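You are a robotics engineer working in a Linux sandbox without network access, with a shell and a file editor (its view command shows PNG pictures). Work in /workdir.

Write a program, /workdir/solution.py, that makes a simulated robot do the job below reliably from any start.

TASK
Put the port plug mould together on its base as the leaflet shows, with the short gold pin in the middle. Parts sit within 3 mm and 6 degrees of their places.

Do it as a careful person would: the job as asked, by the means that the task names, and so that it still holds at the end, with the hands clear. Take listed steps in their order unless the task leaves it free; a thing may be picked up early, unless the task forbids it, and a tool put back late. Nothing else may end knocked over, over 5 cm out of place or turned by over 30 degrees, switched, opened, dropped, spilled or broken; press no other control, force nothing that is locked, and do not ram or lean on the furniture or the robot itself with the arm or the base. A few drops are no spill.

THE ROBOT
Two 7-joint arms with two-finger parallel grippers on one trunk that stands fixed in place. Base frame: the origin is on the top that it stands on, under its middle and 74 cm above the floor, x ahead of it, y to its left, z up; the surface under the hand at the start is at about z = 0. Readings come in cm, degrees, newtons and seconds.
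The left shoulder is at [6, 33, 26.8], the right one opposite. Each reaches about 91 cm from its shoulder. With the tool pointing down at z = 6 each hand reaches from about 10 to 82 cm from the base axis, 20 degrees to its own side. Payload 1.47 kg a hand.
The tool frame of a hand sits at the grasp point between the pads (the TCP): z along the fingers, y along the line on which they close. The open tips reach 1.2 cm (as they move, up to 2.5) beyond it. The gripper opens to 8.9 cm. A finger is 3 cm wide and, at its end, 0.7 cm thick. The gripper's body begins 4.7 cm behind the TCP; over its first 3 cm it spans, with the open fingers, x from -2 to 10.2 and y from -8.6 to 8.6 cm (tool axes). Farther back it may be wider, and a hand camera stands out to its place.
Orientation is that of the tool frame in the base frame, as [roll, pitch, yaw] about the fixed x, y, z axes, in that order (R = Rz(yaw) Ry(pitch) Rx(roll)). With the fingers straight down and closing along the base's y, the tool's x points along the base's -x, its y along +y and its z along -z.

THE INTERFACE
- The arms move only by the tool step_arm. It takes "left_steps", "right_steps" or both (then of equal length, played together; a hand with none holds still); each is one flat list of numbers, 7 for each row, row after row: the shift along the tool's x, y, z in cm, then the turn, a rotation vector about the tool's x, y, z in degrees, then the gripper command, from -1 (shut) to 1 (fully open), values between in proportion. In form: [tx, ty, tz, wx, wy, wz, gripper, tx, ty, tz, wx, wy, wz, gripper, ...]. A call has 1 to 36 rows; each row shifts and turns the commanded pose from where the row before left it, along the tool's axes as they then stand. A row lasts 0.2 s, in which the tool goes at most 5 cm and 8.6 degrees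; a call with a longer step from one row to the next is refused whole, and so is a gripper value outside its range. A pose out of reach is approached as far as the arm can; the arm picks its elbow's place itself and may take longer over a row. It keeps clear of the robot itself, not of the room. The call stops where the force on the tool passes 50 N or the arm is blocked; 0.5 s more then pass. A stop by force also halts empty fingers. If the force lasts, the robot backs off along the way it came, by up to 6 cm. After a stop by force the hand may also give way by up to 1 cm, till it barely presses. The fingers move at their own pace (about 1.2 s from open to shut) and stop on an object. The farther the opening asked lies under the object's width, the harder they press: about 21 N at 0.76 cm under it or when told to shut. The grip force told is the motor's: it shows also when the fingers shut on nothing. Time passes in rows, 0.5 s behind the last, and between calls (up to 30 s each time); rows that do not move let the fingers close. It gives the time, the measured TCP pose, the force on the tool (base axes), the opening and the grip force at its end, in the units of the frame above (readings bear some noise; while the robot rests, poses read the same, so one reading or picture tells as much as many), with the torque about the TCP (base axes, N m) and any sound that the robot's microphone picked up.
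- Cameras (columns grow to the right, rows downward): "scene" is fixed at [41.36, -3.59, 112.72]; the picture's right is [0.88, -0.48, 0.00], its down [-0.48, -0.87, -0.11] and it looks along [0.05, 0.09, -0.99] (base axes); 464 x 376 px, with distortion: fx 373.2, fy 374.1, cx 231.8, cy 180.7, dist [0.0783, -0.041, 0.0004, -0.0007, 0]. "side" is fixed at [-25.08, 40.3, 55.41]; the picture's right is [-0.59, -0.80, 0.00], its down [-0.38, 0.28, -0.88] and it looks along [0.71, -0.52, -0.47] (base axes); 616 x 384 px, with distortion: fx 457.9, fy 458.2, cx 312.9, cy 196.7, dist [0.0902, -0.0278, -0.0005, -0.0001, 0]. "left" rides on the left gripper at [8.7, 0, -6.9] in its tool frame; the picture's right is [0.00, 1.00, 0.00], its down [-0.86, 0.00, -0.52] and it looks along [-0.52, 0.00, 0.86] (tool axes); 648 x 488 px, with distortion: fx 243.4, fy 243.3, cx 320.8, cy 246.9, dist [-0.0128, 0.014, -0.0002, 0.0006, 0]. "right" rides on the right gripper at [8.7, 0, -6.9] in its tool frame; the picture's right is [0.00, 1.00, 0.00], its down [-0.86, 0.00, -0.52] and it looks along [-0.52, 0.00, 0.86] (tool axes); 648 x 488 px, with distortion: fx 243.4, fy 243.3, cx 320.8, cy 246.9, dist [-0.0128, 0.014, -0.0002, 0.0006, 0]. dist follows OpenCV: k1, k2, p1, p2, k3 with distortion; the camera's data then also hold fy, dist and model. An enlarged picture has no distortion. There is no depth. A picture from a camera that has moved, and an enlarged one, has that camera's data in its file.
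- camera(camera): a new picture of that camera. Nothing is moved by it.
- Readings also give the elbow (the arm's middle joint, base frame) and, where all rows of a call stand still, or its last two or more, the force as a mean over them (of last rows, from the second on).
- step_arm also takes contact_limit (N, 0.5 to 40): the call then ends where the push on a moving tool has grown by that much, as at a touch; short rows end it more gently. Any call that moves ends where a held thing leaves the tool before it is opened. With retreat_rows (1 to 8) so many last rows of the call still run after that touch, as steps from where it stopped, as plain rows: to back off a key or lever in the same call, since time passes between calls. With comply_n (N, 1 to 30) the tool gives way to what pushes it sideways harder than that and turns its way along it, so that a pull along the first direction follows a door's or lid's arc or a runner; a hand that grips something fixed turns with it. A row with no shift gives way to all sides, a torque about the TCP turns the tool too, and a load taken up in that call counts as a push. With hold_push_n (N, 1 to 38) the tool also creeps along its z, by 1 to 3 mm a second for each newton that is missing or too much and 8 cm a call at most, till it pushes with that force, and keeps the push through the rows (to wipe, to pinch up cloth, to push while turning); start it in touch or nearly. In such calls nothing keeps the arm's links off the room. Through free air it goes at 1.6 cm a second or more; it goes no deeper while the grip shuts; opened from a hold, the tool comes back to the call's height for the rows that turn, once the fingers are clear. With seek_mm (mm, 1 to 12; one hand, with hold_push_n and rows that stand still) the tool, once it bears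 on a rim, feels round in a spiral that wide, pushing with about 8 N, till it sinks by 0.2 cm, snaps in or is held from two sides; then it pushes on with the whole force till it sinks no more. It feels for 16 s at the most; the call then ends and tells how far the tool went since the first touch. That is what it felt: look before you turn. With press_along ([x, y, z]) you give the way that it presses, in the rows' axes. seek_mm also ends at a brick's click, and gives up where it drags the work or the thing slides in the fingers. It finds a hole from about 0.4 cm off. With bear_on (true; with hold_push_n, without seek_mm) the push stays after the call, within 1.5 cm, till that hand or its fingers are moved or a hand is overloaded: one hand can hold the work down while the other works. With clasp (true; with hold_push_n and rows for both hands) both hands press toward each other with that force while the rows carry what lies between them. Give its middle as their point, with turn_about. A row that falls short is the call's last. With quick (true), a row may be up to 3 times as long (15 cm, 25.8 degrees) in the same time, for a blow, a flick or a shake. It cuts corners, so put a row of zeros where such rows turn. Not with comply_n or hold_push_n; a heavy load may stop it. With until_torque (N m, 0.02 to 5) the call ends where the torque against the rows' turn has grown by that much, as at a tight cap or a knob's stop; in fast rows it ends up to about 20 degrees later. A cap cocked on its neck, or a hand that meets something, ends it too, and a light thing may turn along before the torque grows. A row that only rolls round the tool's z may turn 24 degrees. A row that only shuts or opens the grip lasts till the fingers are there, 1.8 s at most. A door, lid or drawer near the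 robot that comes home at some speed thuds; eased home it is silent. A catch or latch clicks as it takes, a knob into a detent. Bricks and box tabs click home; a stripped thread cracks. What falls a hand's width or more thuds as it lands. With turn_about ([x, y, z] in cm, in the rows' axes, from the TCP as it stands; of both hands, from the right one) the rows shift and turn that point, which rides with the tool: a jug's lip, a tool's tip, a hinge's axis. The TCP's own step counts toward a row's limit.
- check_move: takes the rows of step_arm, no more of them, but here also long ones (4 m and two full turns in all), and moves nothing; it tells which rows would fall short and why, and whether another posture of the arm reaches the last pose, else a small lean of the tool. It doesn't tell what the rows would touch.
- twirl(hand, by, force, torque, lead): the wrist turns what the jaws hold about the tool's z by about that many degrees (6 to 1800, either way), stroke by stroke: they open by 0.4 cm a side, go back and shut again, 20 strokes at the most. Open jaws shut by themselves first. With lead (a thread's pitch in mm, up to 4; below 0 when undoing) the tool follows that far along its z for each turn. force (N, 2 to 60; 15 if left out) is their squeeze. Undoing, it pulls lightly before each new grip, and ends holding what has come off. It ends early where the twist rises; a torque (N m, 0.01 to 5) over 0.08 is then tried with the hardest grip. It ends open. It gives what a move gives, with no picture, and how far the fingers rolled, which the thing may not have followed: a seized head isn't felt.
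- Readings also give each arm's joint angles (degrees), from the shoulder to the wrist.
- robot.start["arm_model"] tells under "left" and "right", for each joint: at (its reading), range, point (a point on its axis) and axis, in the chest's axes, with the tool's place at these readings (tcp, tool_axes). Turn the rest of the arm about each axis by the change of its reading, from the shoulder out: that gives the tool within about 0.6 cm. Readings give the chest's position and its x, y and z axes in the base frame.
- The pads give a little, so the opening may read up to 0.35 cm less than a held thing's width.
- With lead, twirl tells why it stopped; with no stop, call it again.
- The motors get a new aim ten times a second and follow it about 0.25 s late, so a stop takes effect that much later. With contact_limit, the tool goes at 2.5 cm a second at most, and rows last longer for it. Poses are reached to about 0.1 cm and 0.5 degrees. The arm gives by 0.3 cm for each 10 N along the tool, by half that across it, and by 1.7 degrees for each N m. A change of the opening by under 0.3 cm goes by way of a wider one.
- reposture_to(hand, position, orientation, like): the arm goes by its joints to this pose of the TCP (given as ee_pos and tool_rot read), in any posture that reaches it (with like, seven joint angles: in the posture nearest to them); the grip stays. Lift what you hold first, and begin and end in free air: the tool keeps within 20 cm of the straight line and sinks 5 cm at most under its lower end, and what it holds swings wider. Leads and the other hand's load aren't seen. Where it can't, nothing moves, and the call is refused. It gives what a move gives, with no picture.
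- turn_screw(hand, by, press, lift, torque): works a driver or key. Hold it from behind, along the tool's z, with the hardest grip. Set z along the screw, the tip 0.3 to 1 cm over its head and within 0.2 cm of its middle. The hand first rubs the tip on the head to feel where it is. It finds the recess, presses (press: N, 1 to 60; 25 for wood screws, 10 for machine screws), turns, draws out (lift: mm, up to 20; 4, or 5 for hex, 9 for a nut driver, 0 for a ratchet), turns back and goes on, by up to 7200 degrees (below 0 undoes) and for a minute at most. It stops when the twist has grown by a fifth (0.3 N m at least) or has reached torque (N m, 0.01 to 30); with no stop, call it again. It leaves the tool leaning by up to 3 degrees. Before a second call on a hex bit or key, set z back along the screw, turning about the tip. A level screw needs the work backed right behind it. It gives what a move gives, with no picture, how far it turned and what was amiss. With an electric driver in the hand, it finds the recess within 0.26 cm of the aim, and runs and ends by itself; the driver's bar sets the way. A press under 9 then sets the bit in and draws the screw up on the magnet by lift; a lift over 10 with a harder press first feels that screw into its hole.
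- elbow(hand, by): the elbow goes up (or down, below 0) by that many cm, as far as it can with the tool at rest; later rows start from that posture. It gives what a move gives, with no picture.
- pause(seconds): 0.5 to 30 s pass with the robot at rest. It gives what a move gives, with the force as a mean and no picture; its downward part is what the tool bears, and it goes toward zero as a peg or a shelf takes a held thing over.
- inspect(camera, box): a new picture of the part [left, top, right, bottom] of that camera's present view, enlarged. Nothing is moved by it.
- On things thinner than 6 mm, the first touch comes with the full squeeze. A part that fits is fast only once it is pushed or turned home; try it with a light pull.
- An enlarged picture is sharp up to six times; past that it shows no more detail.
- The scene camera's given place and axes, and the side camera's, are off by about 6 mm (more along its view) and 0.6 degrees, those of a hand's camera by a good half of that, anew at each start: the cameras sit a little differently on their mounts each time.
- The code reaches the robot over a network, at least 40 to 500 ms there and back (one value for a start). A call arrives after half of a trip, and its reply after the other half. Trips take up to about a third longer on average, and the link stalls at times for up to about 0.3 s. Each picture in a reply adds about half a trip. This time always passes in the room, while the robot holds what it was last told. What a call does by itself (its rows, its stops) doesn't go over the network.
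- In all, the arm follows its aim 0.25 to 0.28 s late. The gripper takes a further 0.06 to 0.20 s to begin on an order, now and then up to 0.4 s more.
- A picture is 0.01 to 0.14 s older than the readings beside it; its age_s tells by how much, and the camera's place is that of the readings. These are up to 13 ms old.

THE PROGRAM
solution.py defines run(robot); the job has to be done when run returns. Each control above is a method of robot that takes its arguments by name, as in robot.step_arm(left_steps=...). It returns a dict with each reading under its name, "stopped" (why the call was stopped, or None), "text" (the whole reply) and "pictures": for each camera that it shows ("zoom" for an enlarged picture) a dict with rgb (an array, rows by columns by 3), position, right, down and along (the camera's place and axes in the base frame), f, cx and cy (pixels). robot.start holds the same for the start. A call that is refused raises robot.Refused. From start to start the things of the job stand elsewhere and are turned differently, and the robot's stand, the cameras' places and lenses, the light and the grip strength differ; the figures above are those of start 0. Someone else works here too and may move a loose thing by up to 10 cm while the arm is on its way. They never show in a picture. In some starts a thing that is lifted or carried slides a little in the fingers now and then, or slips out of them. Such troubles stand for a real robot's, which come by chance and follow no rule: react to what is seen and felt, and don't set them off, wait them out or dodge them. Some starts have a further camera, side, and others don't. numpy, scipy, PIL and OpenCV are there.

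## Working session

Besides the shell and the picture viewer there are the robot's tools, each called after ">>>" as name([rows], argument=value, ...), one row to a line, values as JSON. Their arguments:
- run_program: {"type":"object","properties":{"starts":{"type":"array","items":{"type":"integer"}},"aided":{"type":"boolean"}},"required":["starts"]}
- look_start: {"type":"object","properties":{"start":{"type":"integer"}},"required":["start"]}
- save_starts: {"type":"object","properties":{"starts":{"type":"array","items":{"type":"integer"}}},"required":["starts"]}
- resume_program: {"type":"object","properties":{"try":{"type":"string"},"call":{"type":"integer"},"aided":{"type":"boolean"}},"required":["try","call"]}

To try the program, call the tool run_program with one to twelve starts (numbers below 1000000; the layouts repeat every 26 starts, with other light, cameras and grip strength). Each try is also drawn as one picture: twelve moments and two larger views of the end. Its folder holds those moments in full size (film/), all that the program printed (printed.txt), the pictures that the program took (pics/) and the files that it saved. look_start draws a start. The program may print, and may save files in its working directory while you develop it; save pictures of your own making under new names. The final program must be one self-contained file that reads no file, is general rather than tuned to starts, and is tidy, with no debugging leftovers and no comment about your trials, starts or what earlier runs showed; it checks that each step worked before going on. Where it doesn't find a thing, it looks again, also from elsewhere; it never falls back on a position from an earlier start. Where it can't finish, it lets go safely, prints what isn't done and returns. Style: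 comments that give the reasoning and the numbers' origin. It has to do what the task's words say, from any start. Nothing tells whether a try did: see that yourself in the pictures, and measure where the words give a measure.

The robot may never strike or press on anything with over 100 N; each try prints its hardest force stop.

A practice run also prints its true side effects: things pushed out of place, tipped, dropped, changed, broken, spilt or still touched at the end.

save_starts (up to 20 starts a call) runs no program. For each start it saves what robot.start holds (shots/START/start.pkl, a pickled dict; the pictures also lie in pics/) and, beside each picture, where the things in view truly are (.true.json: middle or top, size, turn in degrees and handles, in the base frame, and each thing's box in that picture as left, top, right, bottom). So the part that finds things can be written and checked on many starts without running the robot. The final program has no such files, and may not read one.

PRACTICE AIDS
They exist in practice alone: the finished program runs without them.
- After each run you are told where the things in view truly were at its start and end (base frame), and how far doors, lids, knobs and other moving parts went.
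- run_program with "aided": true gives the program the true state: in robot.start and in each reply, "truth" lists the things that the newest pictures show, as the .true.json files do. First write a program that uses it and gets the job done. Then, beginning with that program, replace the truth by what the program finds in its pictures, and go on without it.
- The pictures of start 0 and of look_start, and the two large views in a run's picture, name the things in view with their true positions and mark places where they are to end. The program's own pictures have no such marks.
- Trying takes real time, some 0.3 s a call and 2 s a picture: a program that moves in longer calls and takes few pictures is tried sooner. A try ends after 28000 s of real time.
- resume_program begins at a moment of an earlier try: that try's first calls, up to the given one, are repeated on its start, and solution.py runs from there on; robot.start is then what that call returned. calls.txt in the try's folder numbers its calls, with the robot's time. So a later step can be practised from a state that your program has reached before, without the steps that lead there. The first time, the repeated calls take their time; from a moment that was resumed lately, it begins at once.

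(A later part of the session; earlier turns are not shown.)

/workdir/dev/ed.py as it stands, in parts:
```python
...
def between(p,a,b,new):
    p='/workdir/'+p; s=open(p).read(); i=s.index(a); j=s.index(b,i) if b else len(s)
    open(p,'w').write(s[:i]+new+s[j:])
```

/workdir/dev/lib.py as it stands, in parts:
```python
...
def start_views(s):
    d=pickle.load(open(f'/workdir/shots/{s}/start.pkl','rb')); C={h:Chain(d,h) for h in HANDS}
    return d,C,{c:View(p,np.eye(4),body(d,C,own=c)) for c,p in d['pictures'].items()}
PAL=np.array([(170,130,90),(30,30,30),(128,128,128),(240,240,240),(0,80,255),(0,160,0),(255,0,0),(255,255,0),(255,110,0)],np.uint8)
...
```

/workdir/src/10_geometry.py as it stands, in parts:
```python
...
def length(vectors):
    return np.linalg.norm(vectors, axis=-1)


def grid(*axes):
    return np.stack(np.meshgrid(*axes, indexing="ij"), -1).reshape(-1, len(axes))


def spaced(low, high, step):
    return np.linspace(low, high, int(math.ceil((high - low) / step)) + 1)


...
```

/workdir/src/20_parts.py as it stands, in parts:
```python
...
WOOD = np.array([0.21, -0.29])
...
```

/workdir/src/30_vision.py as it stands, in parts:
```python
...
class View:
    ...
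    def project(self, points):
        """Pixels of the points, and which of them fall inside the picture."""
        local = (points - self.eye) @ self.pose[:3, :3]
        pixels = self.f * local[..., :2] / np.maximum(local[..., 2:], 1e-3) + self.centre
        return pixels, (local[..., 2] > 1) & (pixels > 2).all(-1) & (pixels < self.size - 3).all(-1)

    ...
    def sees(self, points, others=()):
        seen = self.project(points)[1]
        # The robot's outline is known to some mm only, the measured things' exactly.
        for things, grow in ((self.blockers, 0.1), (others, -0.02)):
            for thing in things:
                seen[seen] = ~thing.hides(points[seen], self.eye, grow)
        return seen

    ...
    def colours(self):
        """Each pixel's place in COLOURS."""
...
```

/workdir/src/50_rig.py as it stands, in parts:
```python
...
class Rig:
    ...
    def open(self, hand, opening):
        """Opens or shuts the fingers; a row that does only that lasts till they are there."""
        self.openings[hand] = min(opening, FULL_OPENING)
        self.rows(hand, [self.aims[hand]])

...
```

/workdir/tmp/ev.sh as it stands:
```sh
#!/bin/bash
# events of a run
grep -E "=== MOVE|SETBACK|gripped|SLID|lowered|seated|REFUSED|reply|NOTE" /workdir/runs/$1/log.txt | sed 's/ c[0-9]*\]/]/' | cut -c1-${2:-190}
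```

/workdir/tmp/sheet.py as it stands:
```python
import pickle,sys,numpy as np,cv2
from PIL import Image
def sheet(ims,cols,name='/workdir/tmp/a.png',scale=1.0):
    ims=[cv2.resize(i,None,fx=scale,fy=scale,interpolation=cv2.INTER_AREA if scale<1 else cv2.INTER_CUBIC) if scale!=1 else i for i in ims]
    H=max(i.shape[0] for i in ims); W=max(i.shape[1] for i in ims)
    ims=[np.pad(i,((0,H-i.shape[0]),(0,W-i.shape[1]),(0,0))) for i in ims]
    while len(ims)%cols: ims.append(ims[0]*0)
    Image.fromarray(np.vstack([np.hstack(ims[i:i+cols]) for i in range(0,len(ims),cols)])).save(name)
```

```bash
cd /workdir; export OMP_NUM_THREADS=1; tmp/ev.sh 015_start30 170 | grep -v lowered | head -60; grep -n "core_insert" runs/015_start30/log.txt | cut -c1-200 | head -30
```

```text
[89 t114] === MOVE retainer plate right (10.39,13.27,0.02 yaw98.6 lean0.0) tool (10.39,13.27,2.37 yaw98.6 lean0.0) put
[101 t168] gripped retainer plate 5.57 28.1 [0.04 0.   0.  ]
[105 t175] hold [-0.03 -0.05  0.53] [-0.01  1.84 -0.21] 0.99 SLID
[131 t213] === MOVE ejector plate left (0.05,20.88,-0.05 yaw96.2 lean0.0) tool (0.77,18.30,4.09 yaw141.2 lean45.0) drag
[157 t282] === MOVE ejector plate left (8.77,16.21,-0.01 yaw95.7 lean0.0) tool (8.78,16.10,2.88 yaw-84.3 lean30.0) put
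[175 t314] gripped ejector plate 5.61 27.8 [-0.02  0.    0.03]
[182 t325] hold [0.32 0.   0.55] [-0.09  0.12 -0.07] 0.99 SLID
[201 t354] === MOVE ejector plate left (22.56,-12.65,-0.05 yaw100.0 lean0.1) tool (22.56,-12.64,2.40 yaw-80.0 lean0.1) seat
[210 t360] SETBACK the cover plate has turned up in a new place
[211 t366] === MOVE ejector plate left (22.56,-12.65,-0.05 yaw100.0 lean0.1) tool (22.56,-12.64,2.40 yaw-80.0 lean0.1) seat
[227 t389] gripped ejector plate 5.59 27.7 [0.02 0.   0.09]
[250 t426] seated ejector plate [ 0.04 -0.05 -0.09] 0.9441340782122905 179 1.0
[250 t426] === MOVE gold pin left (56.08,13.85,2.62 yaw161.3 lean0.0) tool (56.08,13.85,8.81 yaw26.3 lean0.0) seat
[263 t450] gripped gold pin 0.83 27.8 [0.01 0.   0.03]
[284 t485] seated gold pin [ 0.05  0.01 -0.  ] 0.9726027397260274 73 0.7352941
[284 t485] === MOVE ejector pin left (51.93,15.32,2.62 yaw161.3 lean0.0) tool (51.93,15.32,10.01 yaw26.3 lean0.0) seat
[296 t509] gripped ejector pin 0.8 27.7 [-0.03  0.   -0.01]
[317 t545] seated ejector pin [-0.03  0.01  0.  ] 0.9846153846153847 65 0.6619718
[317 t545] === MOVE ejector pin left (60.46,12.42,2.62 yaw161.3 lean0.0) tool (60.46,12.42,10.01 yaw26.3 lean0.0) seat
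[329 t567] gripped ejector pin 0.8 27.7 [-0.08  0.    0.06]
[350 t602] seated ejector pin [-0.04  0.01  0.  ] 0.9565217391304348 69 0.71794873
[350 t602] === MOVE retainer plate right (58.58,-26.35,0.05 yaw-179.8 lean0.1) tool (58.58,-26.35,2.38 yaw0.2 lean0.1) seat
[364 t628] gripped retainer plate 5.6 27.6 [-0.03  0.   -0.04]
[387 t665] seated retainer plate [ 0.04 -0.02 -0.02] 0.9207920792079208 101 0.99236643
[387 t665] === MOVE spring right (48.16,-12.10,0.00 yaw0.0 lean0.0) tool (48.16,-12.10,3.40 yaw-15.0 lean0.0) seat
[401 t689] gripped spring 1.58 28.0 [-0.05  0.    0.09]
[424 t726] seated spring [-0.03 -0.02  0.  ] 0.7012987012987013 77 0.0
[424 t726] === MOVE spring right (76.22,-4.74,-0.00 yaw-0.0 lean0.0) tool (75.93,-4.82,3.39 yaw15.0 lean15.0) seat
[437 t750] gripped spring 1.53 28.0 [0.01 0.   0.08]
[460 t788] seated spring [ 0.04  0.01 -0.  ] 0.9292929292929293 99 0.7
[460 t788] === MOVE spacer block right (35.67,-13.80,-0.02 yaw151.0 lean0.0) tool (35.67,-13.80,5.39 yaw-29.0 lean0.0) seat
[474 t811] gripped spacer block 5.58 27.6 [-0.01  0.    0.19]
[497 t850] seated spacer block [ 0.02  0.04 -0.02] 0.7361111111111112 72 0.974359
[497 t850] === MOVE spacer block left (74.18,26.53,-0.05 yaw161.7 lean0.0) tool (74.18,26.53,5.39 yaw-18.3 lean0.0) seat
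[510 t876] gripped spacer block 5.6 27.1 [0.01 0.   0.03]
[533 t913] seated spacer block [-0.02  0.01 -0.01] 0.8157894736842105 76 0.9736842
[533 t913] === MOVE core plate right (24.32,11.12,0.07 yaw8.7 lean0.0) tool (24.31,11.12,2.49 yaw8.7 lean0.0) seat
[546 t939] gripped core plate 5.57 27.9 [-0.06  0.    0.06]
[569 t976] seated core plate [ 0.08 -0.05 -0.01] 0.8482142857142857 224 0.965368
[569 t976] SETBACK no way to take up the core insert
[570 t994] SETBACK no way to take up the core insert
[571 t1012] SETBACK no way to take up the core insert
[572 t1028] SETBACK no way to take up the core insert
[573 t1045] SETBACK no way to take up the core insert
[574 t1062] SETBACK no way to take up the core insert
88:[61 t70 c9] fit core_insert [61] (42.84,-15.27,0.00 yaw0.0 lean0.0) d [ 0.1  -0.11  0.  ] [0. 0. 0.] share 0.86 n99
89:[62 t70 c9] fit core_insert [62] (59.53,-20.30,-0.00 yaw-0.0 lean0.0) d [-0.09  0.14 -0.  ] [-0. -0. -0.] share 0.32 n102
90:[62 t70 c9] fit core_insert [62] (59.51,-20.29,0.00 yaw0.0 lean0.0) d [0.21 0.04 0.  ] [-0. -0.  0.] share 0.30 n102
91:[62 t70 c9] fit core_insert [62] (59.51,-20.28,0.00 yaw-0.0 lean0.0) d [ 0.41 -0.16  0.  ] [ 0. -0. -0.] share 0.30 n102
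92:[63 t70 c9] fit core_insert [63] (66.31,14.14,0.00 yaw-0.0 lean0.0) d [ 0.02 -0.01  0.  ] [-0.  0. -0.] share 0.31 n36
93:[63 t70 c9] fit core_insert [63] (66.40,13.32,0.00 yaw0.0 lean0.0) d [0. 0. 0.] [0. 0. 0.] share 0.00 n0
94:[63 t70 c9] fit core_insert [63] (63.82,12.91,0.00 yaw0.0 lean0.0) d [0. 0. 0.] [0. 0. 0.] share 0.00 n0
95:[64 t70 c9] fit core_insert [64] (74.82,-4.39,0.00 yaw0.0 lean0.0) d [ 0.1  -0.03  0.  ] [ 0. -0.  0.] share 0.27 n102
96:[64 t70 c9] fit core_insert [64] (75.12,-4.47,0.00 yaw-0.0 lean0.0) d [0.05 0.01 0.  ] [-0.  0. -0.] share 0.36 n102
97:[64 t70 c9] fit core_insert [64] (74.39,-4.27,0.00 yaw-0.0 lean0.0) d [0.02 0.09 0.  ] [-0. -0. -0.] share 0.26 n102
143:[84 t98 c13] fit core_insert [84] (59.79,-20.06,0.00 yaw0.0 lean0.0) d [ 0.02 -0.06  0.  ] [-0.  0.  0.] share 0.17 n102
144:[84 t98 c13] fit core_insert [84] (59.83,-19.86,0.00 yaw0.0 lean0.0) d [ 0.22 -0.34  0.  ] [0. 0. 0.] share 0.24 n102
145:[85 t98 c13] fit core_insert [85] (42.82,-15.37,-0.00 yaw-0.0 lean0.0) d [ 0.04 -0.04 -0.  ] [ 0. -0. -0.] share 0.90 n80
379:[205 t360 c90] fit core_insert [205] (42.70,-15.36,0.00 yaw0.0 lean0.0) d [-0.15 -0.08 -0.  ] [ 0. -0.  0.] share 0.76 n93
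380:[205 t360 c90] fit core_insert [205] (42.69,-15.36,-0.00 yaw0.0 lean0.0) d [-0.12  0.02 -0.  ] [0. 0. 0.] share 0.74 n101
398:[215 t370 c91] fit core_insert [215] (42.71,-15.35,0.00 yaw0.0 lean0.0) d [-0.14 -0.08 -0.  ] [ 0. -0.  0.] share 0.74 n92
399:[215 t370 c91] fit core_insert [215] (42.70,-15.35,-0.00 yaw-0.0 lean0.0) d [-0.12  0.02 -0.  ] [ 0.  0. -0.] share 0.74 n101
618:[391 t671 c102] fit core_insert [391] (42.81,-15.26,0.00 yaw-0.0 lean0.0) d [-0.03  0.02  0.  ] [ 0.  0. -0.] share 0.70 n86
619:[392 t671 c102] fit core_insert [392] (42.77,-15.28,0.00 yaw0.0 lean0.0) d [ 0.02 -0.    0.  ] [0. 0. 0.] share 0.99 n84
620:[392 t671 c102] fit core_insert [392] (42.77,-15.28,0.00 yaw-0.0 lean0.0) d [-0.16 -0.19  0.  ] [ 0.  0. -0.] share 0.99 n84
621:[392 t671 c102] fit core_insert [392] (42.99,-15.29,0.00 yaw-0.0 lean0.0) d [-0.04  0.07  0.  ] [ 0. -0. -0.] share 0.49 n92
623:[392 t671 c102] fit core_insert [391] (42.77,-15.28,-0.00 yaw-0.0 lean0.0) d [-0.05  0.1   0.  ] [-0. -0. -0.] share 0.75 n102
624:[393 t671 c102] fit core_insert [393] (42.77,-15.28,0.00 yaw-0.0 lean0.0) d [-0.05  0.    0.  ] [ 0. -0.  0.] share 0.98 n102
721:[464 t794 c105] fit core_insert [464] (42.76,-15.26,0.00 yaw0.0 lean0.0) d [-0.01  0.02 -0.  ] [-0. -0.  0.] share 0.97 n93
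722:[465 t794 c105] fit core_insert [465] (42.74,-15.25,0.00 yaw0.0 lean0.0) d [-0.03  0.02  0.  ] [ 0.  0. -0.] share 1.00 n86
723:[465 t794 c105] fit core_insert [465] (42.74,-15.25,0.00 yaw0.0 lean0.0) d [-0.03 -0.22  0.  ] [ 0.  0. -0.] share 1.00 n86
724:[465 t794 c105] fit core_insert [465] (43.00,-15.27,0.00 yaw0.0 lean0.0) d [-0.01  0.01  0.  ] [-0.  0.  0.] share 0.57 n81
725:[465 t794 c105] fit core_insert [464] (42.76,-15.26,0.00 yaw-0.0 lean0.0) d [-0.01  0.02  0.  ] [-0. -0. -0.] share 0.96 n95
726:[466 t794 c105] fit core_insert [466] (42.74,-15.25,0.00 yaw0.0 lean0.0) d [-0.03  0.02  0.  ] [0. 0. 0.] share 0.97 n96
727:[466 t794 c105] fit core_insert [466] (42.74,-15.16,0.00 yaw0.0 lean0.0) d [-0.03 -0.12  0.  ] [ 0. -0.  0.] share 0.47 n83
```

```bash
cd /workdir; head -70 runs/015_start31/log.txt | cut -c1-200; grep -c . runs/015_start31/log.txt; grep "fit ejector_plate" runs/015_start31/log.txt | grep -E "\(6[89]\.|\(70\." | cut -c1-200 | head -20
```

```text
[0 t0 c1] fit base [0] (48.60,0.76,-0.08 yaw-0.1 lean0.0) d [ 0.1  -0.24 -0.08] [-0.    0.   -1.43] share 0.79 n397
[0 t0 c1] fit base [0] (55.40,49.10,-0.01 yaw90.4 lean0.0) d [-0.12 -0.06 -0.01] [-0.   -0.   -1.01] share 0.13 n399
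[0 t0 c1] fit base [0] (54.57,49.05,-0.01 yaw90.3 lean0.0) d [ 0.07 -0.11 -0.01] [ 0.    0.   -1.11] share 0.11 n398
[0 t0 c1] fit base [0] (52.72,49.06,-0.00 yaw90.6 lean0.0) d [-0.08 -0.1  -0.  ] [ 0.    0.   -0.75] share 0.09 n381
[0 t0 c1] fit base [0] (52.24,0.82,0.02 yaw0.7 lean0.0) d [ 0.12 -0.18  0.02] [ 0.   -0.   -0.66] share 0.26 n396
[0 t0 c1] fit base [0] (55.80,0.82,0.01 yaw0.3 lean0.0) d [-0.08 -0.18  0.01] [ 0.   -0.    1.62] share 0.33 n397
[0 t0 c1] fit base [0] (49.23,0.81,0.28 yaw-0.2 lean0.0) d [-0.27 -0.19  0.28] [ 0.   -0.    1.15] share 0.83 n394
[0 t0 c1] fit base [0] (49.12,0.79,0.41 yaw-0.1 lean0.0) d [0.39 0.04 0.41] [ 0.   -0.   -1.51] share 0.84 n394
[0 t0 c1] fit base [0] (40.88,48.84,0.02 yaw92.7 lean0.0) d [0.04 0.03 0.02] [-0.    0.    1.29] share 0.27 n236
[0 t0 c1] fit base [0] (37.63,48.84,0.02 yaw90.0 lean0.0) d [0.01 0.03 0.02] [-0.   -0.    1.37] share 0.24 n211
[0 t0 c1] fit base [0] (40.24,48.84,0.04 yaw88.4 lean0.0) d [0.09 0.03 0.04] [-0.   -0.   -0.22] share 0.26 n254
[0 t0 c1] fit base [0] (35.00,43.60,0.02 yaw0.1 lean0.0) d [-0.01  0.03  0.02] [-0.   -0.   -1.26] share 0.20 n307
[0 t0 c1] fit base [0] (32.45,43.60,0.03 yaw-0.2 lean0.0) d [-0.19  0.03  0.03] [0.   0.   1.18] share 0.23 n261
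[0 t0 c1] fit base [0] (33.83,43.59,0.03 yaw-0.1 lean0.0) d [0.11 0.02 0.03] [-0.    0.   -1.44] share 0.23 n288
[0 t0 c2] fit base [0] (74.57,49.89,-0.00 yaw15.2 lean0.0) d [-0.01  0.02 -0.  ] [0.   0.   0.19] share 0.48 n56
[0 t0 c2] fit base [0] (74.73,49.24,-0.01 yaw18.7 lean0.0) d [-0.13  0.24 -0.01] [-0.   -0.    3.73] share 0.56 n62
[0 t0 c2] fit base [0] (74.55,50.94,0.03 yaw9.0 lean0.0) d [-0.03  0.2   0.03] [-0.    0.   -0.51] share 0.46 n48
[0 t0 c2] fit base [0] (49.15,0.20,0.17 yaw-0.3 lean0.0) d [ 0.15 -0.01  0.17] [-0.    0.    1.02] share 0.82 n359
[0 t0 c2] fit base [0] (49.70,0.09,-0.06 yaw-0.3 lean0.0) d [-0.17  0.17 -0.06] [-0.   -0.    1.08] share 0.81 n359
[0 t0 c2] fit base [0] (48.63,0.30,0.41 yaw-0.4 lean0.0) d [ 0.5  -0.2   0.41] [-0.    0.    0.96] share 0.82 n360
[0 t0 c2] fit base [0] (86.79,42.98,0.10 yaw-0.1 lean0.0) d [ 0.1  -0.16  0.1 ] [ 0.   -0.    1.27] share 0.17 n329
[0 t0 c2] fit base [0] (90.23,43.02,-0.13 yaw-0.5 lean0.0) d [-0.07 -0.12 -0.13] [ 0.   -0.    0.83] share 0.18 n339
[0 t0 c2] fit base [0] (89.20,43.00,-0.08 yaw-0.3 lean0.0) d [-0.02 -0.14 -0.08] [0.   0.   1.04] share 0.17 n336
[0 t0 c2] fit base [0] (44.44,0.22,0.04 yaw-1.1 lean0.0) d [ 0.07 -0.    0.04] [-0.    0.    0.24] share 0.38 n356
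[0 t0 c2] fit base [0] (43.09,0.31,-0.09 yaw-2.0 lean0.0) d [-0.19 -0.19 -0.09] [-0.   -0.   -0.64] share 0.35 n339
[0 t0 c2] fit base [0] (41.48,-0.32,-0.13 yaw8.5 lean0.0) d [-0.14  0.   -0.13] [-0.   -0.   -1.08] share 0.35 n361
[0 t0 c3] fit other [0, 0, 0] (52.31,-23.53,0.66 yaw-173.1 lean61.2) d [0.25 0.69 0.  ] [-0.   -0.   -1.91] share 0.36 n298
[1 t6 c3] swing l x1 (45.31,22.47,59.14 yaw-15.0 lean9.9) off [ 0.06 -0.    0.03] q [ 21   0  -7  54   0 115   0] dq [ 6  0 -7  0  0  0  0] F [0.1, 1.0, -0.1] w 8.88 
[2 t7 c3] rows r n1  (31.63,-4.99,37.80 yaw-179.9 lean0.0) off [0. 0. 0.] [ 0.  -0.   0.1] F [-0.5, 0.5, -0.4] w 8.89 q [  42  -18    5  111    1   88 -134] 
[3 t12 c3] swing r x1 (52.42,-3.34,20.59 yaw-51.6 lean0.1) off [0.04 0.03 0.  ] q [ 34  16  -2 100   1  64  84] dq [ 2  0 -2  0  1  0 -1] F [0.2, 0.0, -0.4] w 8.89 
[6 t16 c3] swing r x1 (64.40,-10.69,21.87 yaw-36.9 lean24.9) off [-0.01 -0.03  0.03] q [ 12  53   4  40  17 102  53] dq [-1 -1  4  2 -3 -1  1] F [-0.3, 0.1, -0.5] w 8.89 
[9 t20 c3] swing r x1 (53.15,2.14,18.85 yaw17.9 lean0.2) off [ 0.01  0.03 -0.02] q [36 25  1 91 -1 65 19] dq [-1  0  1  0 -1  0  1] F [0.1, -0.2, -0.3] w 8.89 
[12 t22 c3] swing r x1 (50.29,1.76,32.20 yaw38.2 lean20.2) off [-0.05 -0.01 -0.01] q [ 34   1   4 107   0  52   0] dq [-4  0  4  0  0  0  0] F [-0.2, 0.4, 0.6] w 8.89 
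[15 t26 c3] swing r x1 (44.81,10.78,16.30 yaw113.1 lean25.0) off [-0.05  0.07  0.02] q [ 55  37   2  77 -22  82 -50] dq [-1  0  2  0 -1  0  1] F [-0.2, 0.8, 0.4] w 8.89 
[18 t29 c3] swing r x1 (43.58,7.78,26.59 yaw128.2 lean0.2) off [-0.02 -0.    0.02] q [ 46  15   2  92  -1  73 -80] dq [-2  0  2  0 -1  0  0] F [-0.4, -0.2, -0.7] w 8.89 
[20 t30 c3] fit base [5, 8, 11, 14, 17, 20] (49.50,0.54,0.06 yaw-179.9 lean0.0) d [ 0.38 -0.25  0.06] [-0.    0.    0.22] share 0.82 n2207 [-0.13  0.23  0.94] [ 0.11 -0.05 -0.14]
[20 t30 c4] fit base [5, 8, 11, 14, 17, 20] (49.50,0.54,0.09 yaw-179.9 lean0.0) d [-0.    0.    0.03] [-0.    0.    0.04] share 0.82 n2207 [-0.13  0.26  0.93] [ 0.15 -0.05 -0.18]
[21 t34 c4] swing r x1 (45.22,-22.56,59.12 yaw14.6 lean10.1) off [-0.04 -0.07  0.01] q [ 24   0  -9  55   0 115   0] dq [ 8  0 -9  0  0  0  0] F [-0.2, 0.0, 0.3] w 8.89 
[22 t35 c4] rows l n1  (45.26,22.47,59.13 yaw-15.1 lean9.9) off [ 0.01 -0.    0.02] [-0.07  0.12 -0.14] F [0.1, -0.3, 0.9] w 8.88 q [ 21   0  -7  55   0 115   0] 
[23 t37 c4] swing l x1 (46.27,-3.82,20.26 yaw-126.6 lean0.2) off [ 0.01 -0.04 -0.04] q [ 39  16   4 101  -1  63 -83] dq [-3  0  4  0 -1  0  1] F [0.8, 0.0, 0.2] w 8.88 
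[26 t41 c4] swing l x1 (42.37,-17.35,21.51 yaw-111.8 lean25.1) off [ 0.   -0.04  0.01] q [ 63  52  -3  43 -17 102 -52] dq [ 1  1 -3 -1  2  0 -1] F [0.1, -0.1, -0.9] w 8.88 
[29 t45 c4] swing l x1 (51.90,-3.13,18.60 yaw-56.7 lean0.0) off [ 0.02 -0.03  0.01] q [ 39  24  -1  92   0  64 -19] dq [ 1  0 -1  0  0  0  0] F [0.4, -0.6, 0.6] w 8.88 
[32 t48 c4] swing l x1 (50.80,-0.43,31.90 yaw-36.6 lean20.0) off [-0.03  0.04 -0.06] q [ 39   0  -2 108   0  51   0] dq [ 2  0 -2  0  0  0  0] F [0.3, 0.1, -1.1] w 8.88 
[35 t51 c4] swing l x1 (58.09,7.24,15.89 yaw38.5 lean25.0) off [ 0.02 -0.05 -0.05] q [18 36  0 78 21 81 50] dq [0 0 0 0 0 0 0] F [-0.4, 0.2, 0.2] w 8.88 
[38 t54 c4] swing l x1 (54.92,7.81,26.26 yaw53.5 lean0.0) off [ 0.01  0.04 -0.02] q [28 15 -1 93  0 72 81] dq [ 1  0 -1  0  0  0  0] F [-0.1, -1.5, -0.7] w 8.88 
[40 t56 c4] fit base [25, 28, 31, 34, 37, 40] (49.51,0.52,0.03 yaw180.0 lean0.0) d [ 0.01 -0.01  0.03] [-0.    0.   -0.16] share 0.83 n2219 [0.24 0.06 0.02] [0.33 0.22 0.05]
[40 t56 c5] fit base [25, 28, 31, 34, 37, 40] (49.51,0.52,0.04 yaw179.9 lean0.0) d [-0.    0.    0.01] [-0.    0.   -0.01] share 0.83 n2219 [0.24 0.08 0.01] [0.36 0.22 0.06]
[41 t58 c5] swing l x1 (53.55,17.08,30.81 yaw79.4 lean10.0) off [-0.06 -0.03 -0.05] q [ 20   3  -6 100  11  76  91] dq [ 6  0 -6  0  0  0  0] F [-0.1, -0.4, 0.1] w 8.88 
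[44 t59 c5] fit cavity_plate [44] (-10.57,-19.86,0.00 yaw89.9 lean0.0) d [-0. -0.  0.] [-0.   -0.   -1.73] share 0.17 n180
[44 t59 c5] fit cavity_plate [44] (-9.94,-21.28,0.04 yaw89.9 lean0.0) d [-0.08 -0.02  0.04] [-0.   -0.   -1.75] share 0.18 n195
[44 t59 c5] fit cavity_plate [44] (-9.95,-21.97,0.04 yaw89.9 lean0.0) d [-0.09 -0.01  0.04] [-0.   -0.   -1.72] share 0.18 n197
[45 t59 c5] fit cavity_plate [45] (-9.93,-26.73,0.04 yaw89.9 lean0.0) d [-0.04 -0.05  0.04] [ 0.   -0.    1.57] share 0.18 n184
[45 t59 c5] fit cavity_plate [45] (-10.17,-27.21,-0.03 yaw84.0 lean0.0) d [-0.05  0.16 -0.03] [-0.    0.   -0.99] share 0.05 n188
[45 t59 c5] fit cavity_plate [45] (-10.67,-27.60,-0.06 yaw89.8 lean0.0) d [ 0.13  0.   -0.06] [0.   0.   1.45] share 0.14 n181
[46 t59 c5] fit cavity_plate [46] (68.86,25.17,-0.06 yaw105.9 lean0.0) d [-0.11 -0.09 -0.06] [-0.    0.    2.56] share 1.00 n120
[47 t59 c6] fit cover_plate [47] (49.46,18.93,-0.04 yaw19.0 lean0.0) d [-0.01 -0.07 -0.04] [ 0.    0.   -1.03] share 1.00 n190
[48 t59 c6] fit retainer_plate [48] (65.98,-5.96,0.07 yaw95.9 lean0.0) d [-0.13  0.1   0.07] [-0.   -0.    0.92] share 0.99 n163
[49 t59 c6] fit core_insert [49] (13.31,14.18,0.00 yaw-0.0 lean0.0) d [-0.07 -0.09  0.  ] [ 0.  0. -0.] share 0.16 n102
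[49 t59 c6] fit core_insert [49] (13.16,14.75,0.00 yaw-0.0 lean0.0) d [-0.08 -0.05  0.  ] [-0.  0. -0.] share 0.21 n102
[49 t59 c6] fit core_insert [49] (11.84,14.05,-0.00 yaw-0.0 lean0.0) d [ 0.05  0.05 -0.  ] [-0.  0. -0.] share 0.25 n102
[50 t59 c7] fit core_insert [50] (56.68,23.73,0.00 yaw0.0 lean0.0) d [-0.02 -0.1   0.  ] [-0.  0.  0.] share 0.08 n90
[50 t59 c7] fit core_insert [50] (56.58,24.11,0.00 yaw-0.0 lean0.0) d [-0.11 -0.06  0.  ] [ 0. -0. -0.] share 0.07 n92
[51 t59 c7] fit core_insert [51] (23.65,-18.61,0.00 yaw0.0 lean0.0) d [ 0.01 -0.07  0.  ] [-0. -0.  0.] share 0.18 n87
[51 t59 c7] fit core_insert [51] (24.02,-17.76,0.00 yaw-0.0 lean0.0) d [-0.11  0.01  0.  ] [ 0.  0. -0.] share 0.17 n93
[51 t59 c7] fit core_insert [51] (23.55,-15.42,0.00 yaw0.0 lean0.0) d [0. 0. 0.] [0. 0. 0.] share 0.00 n0
[52 t59 c7] fit core_insert [52] (63.80,26.26,0.00 yaw0.0 lean0.0) d [ 0.03 -0.01  0.  ] [0. 0. 0.] share 0.00 n0
[52 t59 c7] fit core_insert [52] (63.34,27.09,-0.00 yaw-0.0 lean0.0) d [-0.06 -0.1  -0.  ] [ 0. -0. -0.] share 0.00 n0
[53 t59 c7] fit core_insert [53] (34.34,-20.90,0.00 yaw-0.0 lean0.0) d [ 0.01 -0.18  0.  ] [ 0.  0. -0.] share 0.18 n102
[53 t59 c7] fit core_insert [53] (35.05,-19.02,0.00 yaw-0.0 lean0.0) d [ 0.03 -0.07  0.  ] [-0. -0. -0.] share 0.14 n102
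[53 t59 c7] fit core_insert [53] (33.73,-21.65,0.00 yaw0.0 lean0.0) d [-0.11 -0.15  0.  ] [0. 0. 0.] share 0.19 n102
1345
```

```bash
cd /workdir; ls shots; df -h . | tail -1; ls runs/015_start31 runs/015_start31/fits | head -30; ls runs/015_start31/fits/*.jpg | sed 's/.*[0-9]_//' | sort | uniq -c; cat tmp/truth.py tmp/show.py
```

```text
0
1
10
11
12
13
14
15
16
17
18
19
2
20
21
22
23
24
25
3
4
5
6
7
8
9
/dev/vda        252G  2.4G   79G   3% /
runs/015_start31:
calls.txt
film.png
fits
log.txt
printed.txt
solution.py

runs/015_start31/fits:
0005.pkl
0008.pkl
0011.pkl
0014.pkl
0017.pkl
0020.pkl
0025.pkl
0028.pkl
0031.pkl
0034.pkl
0037.pkl
0040.pkl
0043.pkl
0044.pkl
0044_0001_cavity_plate.jpg
0044_0002_cavity_plate.jpg
0044_0003_cavity_plate.jpg
0045.pkl
0045_0004_cavity_plate.jpg
0045_0005_cavity_plate.jpg
0045_0006_cavity_plate.jpg
      7 cavity_plate.jpg
   1065 core_insert.jpg
     27 core_plate.jpg
      1 cover_plate.jpg
     15 pin_rack.jpg
      1 retainer_plate.jpg
     55 spacer_block.jpg
     48 spring.jpg
     30 sprue_bush.jpg
import json,glob
def truth(s,root='/workdir/shots'):
    out={}
    for f in glob.glob(f'{root}/{s}/pics/*.true.json'):
        for t in json.load(open(f))['things']:
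            out[(t['name'],tuple(t['centre']))]=t
    return sorted(out.values(),key=lambda t:t['name'])
if __name__=='__main__':
    for s in range(26):
        T=truth(s)
        print(s,len(T),' '.join(f"{''.join(w[:3] for w in t['name'].split())}({t['centre'][0]:.0f},{t['centre'][1]:.0f})"+(f"T{t['tilt']}" if t['tilt'] else '') for t in T))
    sizes=set()
    for s in range(26):
        for t in truth(s): sizes.add((t['name'],tuple(t['size']),tuple(t['foot_top_z']),tuple(t.keys())))
    for x in sorted(sizes): print(x[:3])
import sys,glob,numpy as np
sys.path.insert(0,'/workdir/tmp')
from sheet import sheet
from PIL import Image
run=glob.glob(f'/workdir/runs/{sys.argv[1]}*')[0]; ims=[]
for n in sys.argv[2:]:
    fs=sorted(glob.glob(f'{run}/fits/{int(n):04d}_*.jpg'))
    if fs: ims.append(np.array(Image.open(fs[-1])))
    else:
        import os
        pics=[f for f in sorted(glob.glob(run+'/pics/*.png'),key=lambda f:int(os.path.basename(f).split('_')[0])) if not os.path.basename(f).startswith('000_')]
        pk=[int(os.path.basename(p)[:4]) for p in sorted(glob.glob(run+'/fits/*.pkl'))]
        ims.append(np.array(Image.open(pics[pk.index(int(n))]).convert('RGB')))
c=1 if len(ims)==1 else 2 if len(ims)<5 else 3 if len(ims)<10 else 4
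sheet(ims,c,scale={1:1.3,2:0.9,3:0.7,4:0.55}[c])
```

>>> save_starts(starts=[26,27,28,29,30,31,32,33,34,35,36,37,38,39,40,41,42,43,44,45])

```text
shots/26: start.pkl, pics/000_scene.true.json, pics/000_right.true.json, pics/000_left.true.json, pics/000_side.true.json
shots/27: start.pkl, pics/000_scene.true.json, pics/000_right.true.json, pics/000_left.true.json, pics/000_side.true.json
shots/28: start.pkl, pics/000_scene.true.json, pics/000_right.true.json, pics/000_left.true.json, pics/000_side.true.json
shots/29: start.pkl, pics/000_scene.true.json, pics/000_right.true.json, pics/000_left.true.json, pics/000_side.true.json
shots/30: start.pkl, pics/000_scene.true.json, pics/000_right.true.json, pics/000_left.true.json, pics/000_side.true.json
shots/31: start.pkl, pics/000_scene.true.json, pics/000_right.true.json, pics/000_left.true.json, pics/000_side.true.json
shots/32: start.pkl, pics/000_scene.true.json, pics/000_right.true.json, pics/000_left.true.json, pics/000_side.true.json
shots/33: start.pkl, pics/000_scene.true.json, pics/000_right.true.json, pics/000_left.true.json, pics/000_side.true.json
shots/34: start.pkl, pics/000_scene.true.json, pics/000_right.true.json, pics/000_left.true.json, pics/000_side.true.json
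shots/35: start.pkl, pics/000_scene.true.json, pics/000_right.true.json, pics/000_left.true.json, pics/000_side.true.json
shots/36: start.pkl, pics/000_scene.true.json, pics/000_right.true.json, pics/000_left.true.json, pics/000_side.true.json
shots/37: start.pkl, pics/000_scene.true.json, pics/000_right.true.json, pics/000_left.true.json, pics/000_side.true.json
shots/38: start.pkl, pics/000_scene.true.json, pics/000_right.true.json, pics/000_left.true.json, pics/000_side.true.json
shots/39: start.pkl, pics/000_scene.true.json, pics/000_right.true.json, pics/000_left.true.json, pics/000_side.true.json
shots/40: start.pkl, pics/000_scene.true.json, pics/000_right.true.json, pics/000_left.true.json, pics/000_side.true.json
shots/41: start.pkl, pics/000_scene.true.json, pics/000_right.true.json, pics/000_left.true.json, pics/000_side.true.json
shots/42: start.pkl, pics/000_scene.true.json, pics/000_right.true.json, pics/000_left.true.json, pics/000_side.true.json
shots/43: start.pkl, pics/000_scene.true.json, pics/000_right.true.json, pics/000_left.true.json, pics/000_side.true.json
shots/44: start.pkl, pics/000_scene.true.json, pics/000_right.true.json, pics/000_left.true.json, pics/000_side.true.json
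shots/45: start.pkl, pics/000_scene.true.json, pics/000_right.true.json, pics/000_left.true.json, pics/000_side.true.json
```

>>> save_starts(starts=[46,47,48,49,50,51,52,53,54,55,56,57,58,59,60,61,62,63,64,65])

```text
shots/46: start.pkl, pics/000_scene.true.json, pics/000_right.true.json, pics/000_left.true.json, pics/000_side.true.json
shots/47: start.pkl, pics/000_scene.true.json, pics/000_right.true.json, pics/000_left.true.json, pics/000_side.true.json
shots/48: start.pkl, pics/000_scene.true.json, pics/000_right.true.json, pics/000_left.true.json, pics/000_side.true.json
shots/49: start.pkl, pics/000_scene.true.json, pics/000_right.true.json, pics/000_left.true.json, pics/000_side.true.json
shots/50: start.pkl, pics/000_scene.true.json, pics/000_right.true.json, pics/000_left.true.json, pics/000_side.true.json
shots/51: start.pkl, pics/000_scene.true.json, pics/000_right.true.json, pics/000_left.true.json, pics/000_side.true.json
shots/52: start.pkl, pics/000_scene.true.json, pics/000_right.true.json, pics/000_left.true.json, pics/000_side.true.json
shots/53: start.pkl, pics/000_scene.true.json, pics/000_right.true.json, pics/000_left.true.json, pics/000_side.true.json
shots/54: start.pkl, pics/000_scene.true.json, pics/000_right.true.json, pics/000_left.true.json, pics/000_side.true.json
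shots/55: start.pkl, pics/000_scene.true.json, pics/000_right.true.json, pics/000_left.true.json, pics/000_side.true.json
shots/56: start.pkl, pics/000_scene.true.json, pics/000_right.true.json, pics/000_left.true.json, pics/000_side.true.json
shots/57: start.pkl, pics/000_scene.true.json, pics/000_right.true.json, pics/000_left.true.json, pics/000_side.true.json
shots/58: start.pkl, pics/000_scene.true.json, pics/000_right.true.json, pics/000_left.true.json, pics/000_side.true.json
shots/59: start.pkl, pics/000_scene.true.json, pics/000_right.true.json, pics/000_left.true.json, pics/000_side.true.json
shots/60: start.pkl, pics/000_scene.true.json, pics/000_right.true.json, pics/000_left.true.json, pics/000_side.true.json
shots/61: start.pkl, pics/000_scene.true.json, pics/000_right.true.json, pics/000_left.true.json, pics/000_side.true.json
shots/62: start.pkl, pics/000_scene.true.json, pics/000_right.true.json, pics/000_left.true.json, pics/000_side.true.json
shots/63: start.pkl, pics/000_scene.true.json, pics/000_right.true.json, pics/000_left.true.json, pics/000_side.true.json
shots/64: start.pkl, pics/000_scene.true.json, pics/000_right.true.json, pics/000_left.true.json, pics/000_side.true.json
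shots/65: start.pkl, pics/000_scene.true.json, pics/000_right.true.json, pics/000_left.true.json, pics/000_side.true.json
```

>>> save_starts(starts=[66,67,68,69,70,71,72,73,74,75,76,77,78,79,80,81,82,83,84,85])

```text
shots/66: start.pkl, pics/000_scene.true.json, pics/000_right.true.json, pics/000_left.true.json, pics/000_side.true.json
shots/67: start.pkl, pics/000_scene.true.json, pics/000_right.true.json, pics/000_left.true.json, pics/000_side.true.json
shots/68: start.pkl, pics/000_scene.true.json, pics/000_right.true.json, pics/000_left.true.json, pics/000_side.true.json
shots/69: start.pkl, pics/000_scene.true.json, pics/000_right.true.json, pics/000_left.true.json, pics/000_side.true.json
shots/70: start.pkl, pics/000_scene.true.json, pics/000_right.true.json, pics/000_left.true.json, pics/000_side.true.json
shots/71: start.pkl, pics/000_scene.true.json, pics/000_right.true.json, pics/000_left.true.json, pics/000_side.true.json
shots/72: start.pkl, pics/000_scene.true.json, pics/000_right.true.json, pics/000_left.true.json, pics/000_side.true.json
shots/73: start.pkl, pics/000_scene.true.json, pics/000_right.true.json, pics/000_left.true.json, pics/000_side.true.json
shots/74: start.pkl, pics/000_scene.true.json, pics/000_right.true.json, pics/000_left.true.json, pics/000_side.true.json
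shots/75: start.pkl, pics/000_scene.true.json, pics/000_right.true.json, pics/000_left.true.json, pics/000_side.true.json
shots/76: start.pkl, pics/000_scene.true.json, pics/000_right.true.json, pics/000_left.true.json, pics/000_side.true.json
shots/77: start.pkl, pics/000_scene.true.json, pics/000_right.true.json, pics/000_left.true.json, pics/000_side.true.json
shots/78: start.pkl, pics/000_scene.true.json, pics/000_right.true.json, pics/000_left.true.json, pics/000_side.true.json
shots/79: start.pkl, pics/000_scene.true.json, pics/000_right.true.json, pics/000_left.true.json, pics/000_side.true.json
shots/80: start.pkl, pics/000_scene.true.json, pics/000_right.true.json, pics/000_left.true.json, pics/000_side.true.json
shots/81: start.pkl, pics/000_scene.true.json, pics/000_right.true.json, pics/000_left.true.json, pics/000_side.true.json
shots/82: start.pkl, pics/000_scene.true.json, pics/000_right.true.json, pics/000_left.true.json, pics/000_side.true.json
shots/83: start.pkl, pics/000_scene.true.json, pics/000_right.true.json, pics/000_left.true.json, pics/000_side.true.json
shots/84: start.pkl, pics/000_scene.true.json, pics/000_right.true.json, pics/000_left.true.json, pics/000_side.true.json
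shots/85: start.pkl, pics/000_scene.true.json, pics/000_right.true.json, pics/000_left.true.json, pics/000_side.true.json
```

```bash
cd /workdir; export OMP_NUM_THREADS=1; cat tmp/sheet.py; cat > tmp/t43.py <<'E'
exec(open('/workdir/dev/lib.py').read())
d,C,V=start_views(31); ims=[]
for c in ('left','right','scene'):
    v=V[c]; print(c,v.wood); ims+= [cv2.resize(v.rgb,(648,488)),cv2.resize(PAL[v.colours()],(648,488))]
sheet(ims,2,scale=0.8)
E
python3 tmp/t43.py
```

```text
import pickle,sys,numpy as np,cv2
from PIL import Image
def sheet(ims,cols,name='/workdir/tmp/a.png',scale=1.0):
    ims=[cv2.resize(i,None,fx=scale,fy=scale,interpolation=cv2.INTER_AREA if scale<1 else cv2.INTER_CUBIC) if scale!=1 else i for i in ims]
    H=max(i.shape[0] for i in ims); W=max(i.shape[1] for i in ims)
    ims=[np.pad(i,((0,H-i.shape[0]),(0,W-i.shape[1]),(0,0))) for i in ims]
    while len(ims)%cols: ims.append(ims[0]*0)
    Image.fromarray(np.vstack([np.hstack(ims[i:i+cols]) for i in range(0,len(ims),cols)])).save(name)
left [ 0.168 -0.183  5.073]
right [ 0.262 -0.365  5.026]
scene [ 0.31  -0.385  4.643]
```

View /workdir/tmp/a.png

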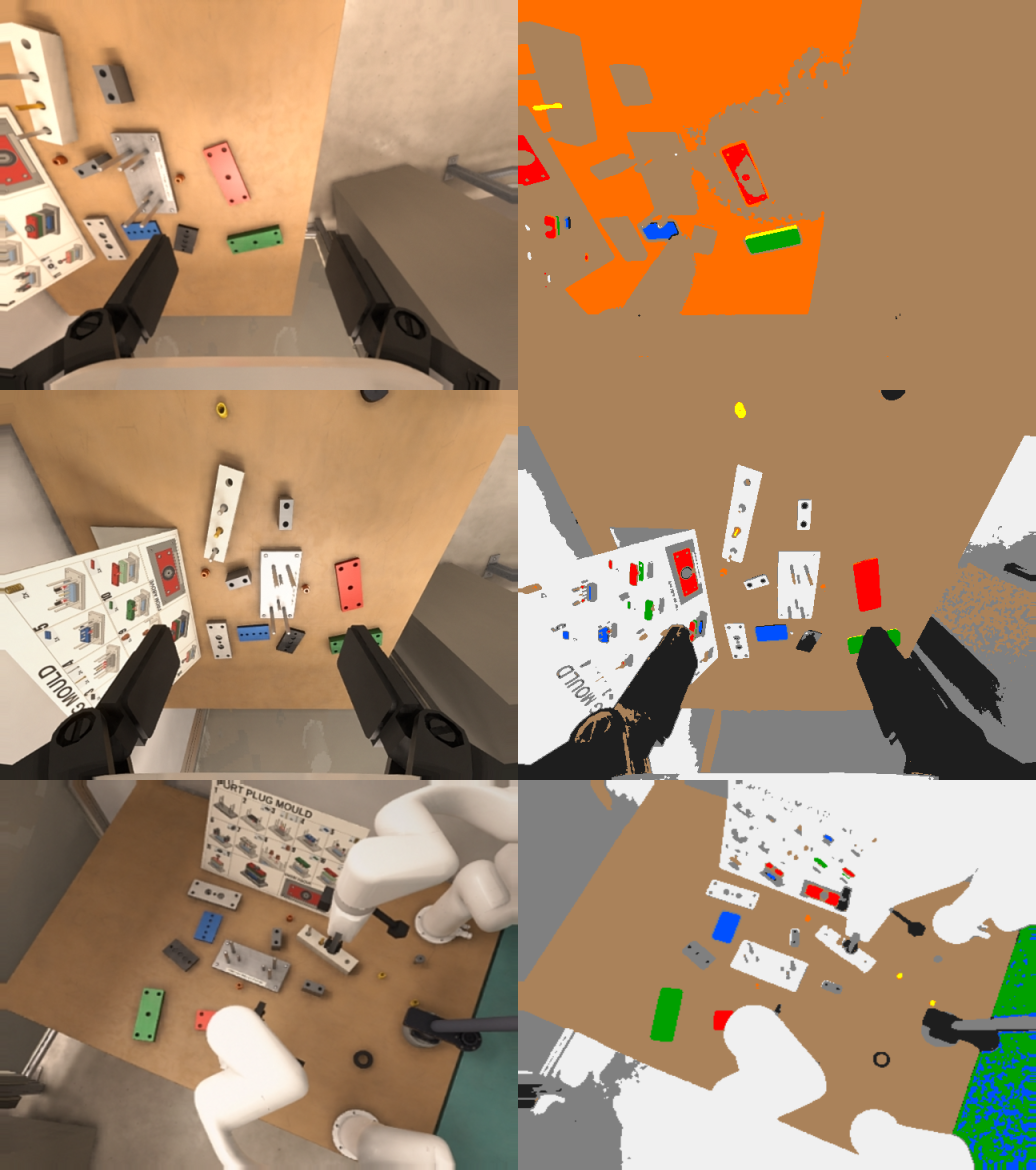

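```bash
cd /workdir; export OMP_NUM_THREADS=1; cat > tmp/e1.py <<'E'
exec(open('/workdir/dev/ed.py').read())
between('/workdir/src/30_vision.py','''        if self._wood is None or len(self._wood) < 3:''','''        return self._wood

    def colours''','''        if self._wood is None or len(self._wood) < 3:
            tints = self.tints()
            if self._wood is None:
                # Straight ahead of the robot, bare table is most of what there is to see.
                points = grid(spaced(15, 70, 1), spaced(-18, 18, 1), [0])
                x, y = self.project(points[self.sees(points)])[0].astype(int).T
                self._wood = np.median(tints[y, x, :2], 0) if len(x) else WOOD
            tints = tints[::4, ::4].reshape(-1, 3)
            tints = tints[tints[:, 2] > np.median(tints[:, 2]) - 0.5]
            near = length(tints[:, :2] - self._wood) < 0.07
            self._wood = np.median(tints[near], 0) if near.mean() > 0.02 else np.append(self._wood, np.median(tints[:, 2]))
''')
E
cat dev/ed.py; python3 tmp/e1.py; sed -n '/def wood/,/def colours/p' src/30_vision.py
```

```text
def sub(p,*pairs):
    p='/workdir/'+p; s=open(p).read()
    for a,b in pairs:
        assert a in s,(p,a)
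        s=s.replace(a,b)
    open(p,'w').write(s)
def between(p,a,b,new):
    p='/workdir/'+p; s=open(p).read(); i=s.index(a); j=s.index(b,i) if b else len(s)
    open(p,'w').write(s[:i]+new+s[j:])
    def wood(self):
        """The table's tint in this picture: it stands for the camera's cast and exposure."""
        if self._wood is None or len(self._wood) < 3:
            tints = self.tints()[::4, ::4].reshape(-1, 3)
            tints = tints[tints[:, 2] > np.median(tints[:, 2]) - 0.5]
            usual, reaches = (WOOD, (0.2, 0.15, 0.1, 0.06)) if self._wood is None else (self._wood, (0.07,))
            found = np.append(usual, np.median(tints[:, 2]))
            for reach in reaches:
                near = length(tints[:, :2] - found[:2]) < reach
                if near.mean() > 0.02:
                    found = np.median(tints[near], 0)
            self._wood = found
        return self._wood

    def colours(self):Traceback (most recent call last):
  File "/workdir/tmp/e1.py", line 2, in <module>
    between('/workdir/src/30_vision.py','''        if self._wood is None or len(self._wood) < 3:''','''        return self._wood
    ~~~~~~~^^^^^^^^^^^^^^^^^^^^^^^^^^^^^^^^^^^^^^^^^^^^^^^^^^^^^^^^^^^^^^^^^^^^^^^^^^^^^^^^^^^^^^^^^^^^^^^^^^^^^^^^^^^^^^^^^^^^^
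    
    
    ...<10 lines>...
                self._wood = np.median(tints[near], 0) if near.mean() > 0.02 else np.append(self._wood, np.median(tints[:, 2]))
                ^^^^^^^^^^^^^^^^^^^^^^^^^^^^^^^^^^^^^^^^^^^^^^^^^^^^^^^^^^^^^^^^^^^^^^^^^^^^^^^^^^^^^^^^^^^^^^^^^^^^^^^^^^^^^^^
    ''')
    ^^^^
  File "<string>", line 8, in between
FileNotFoundError: [Errno 2] No such file or directory: '/workdir//workdir/src/30_vision.py'
```

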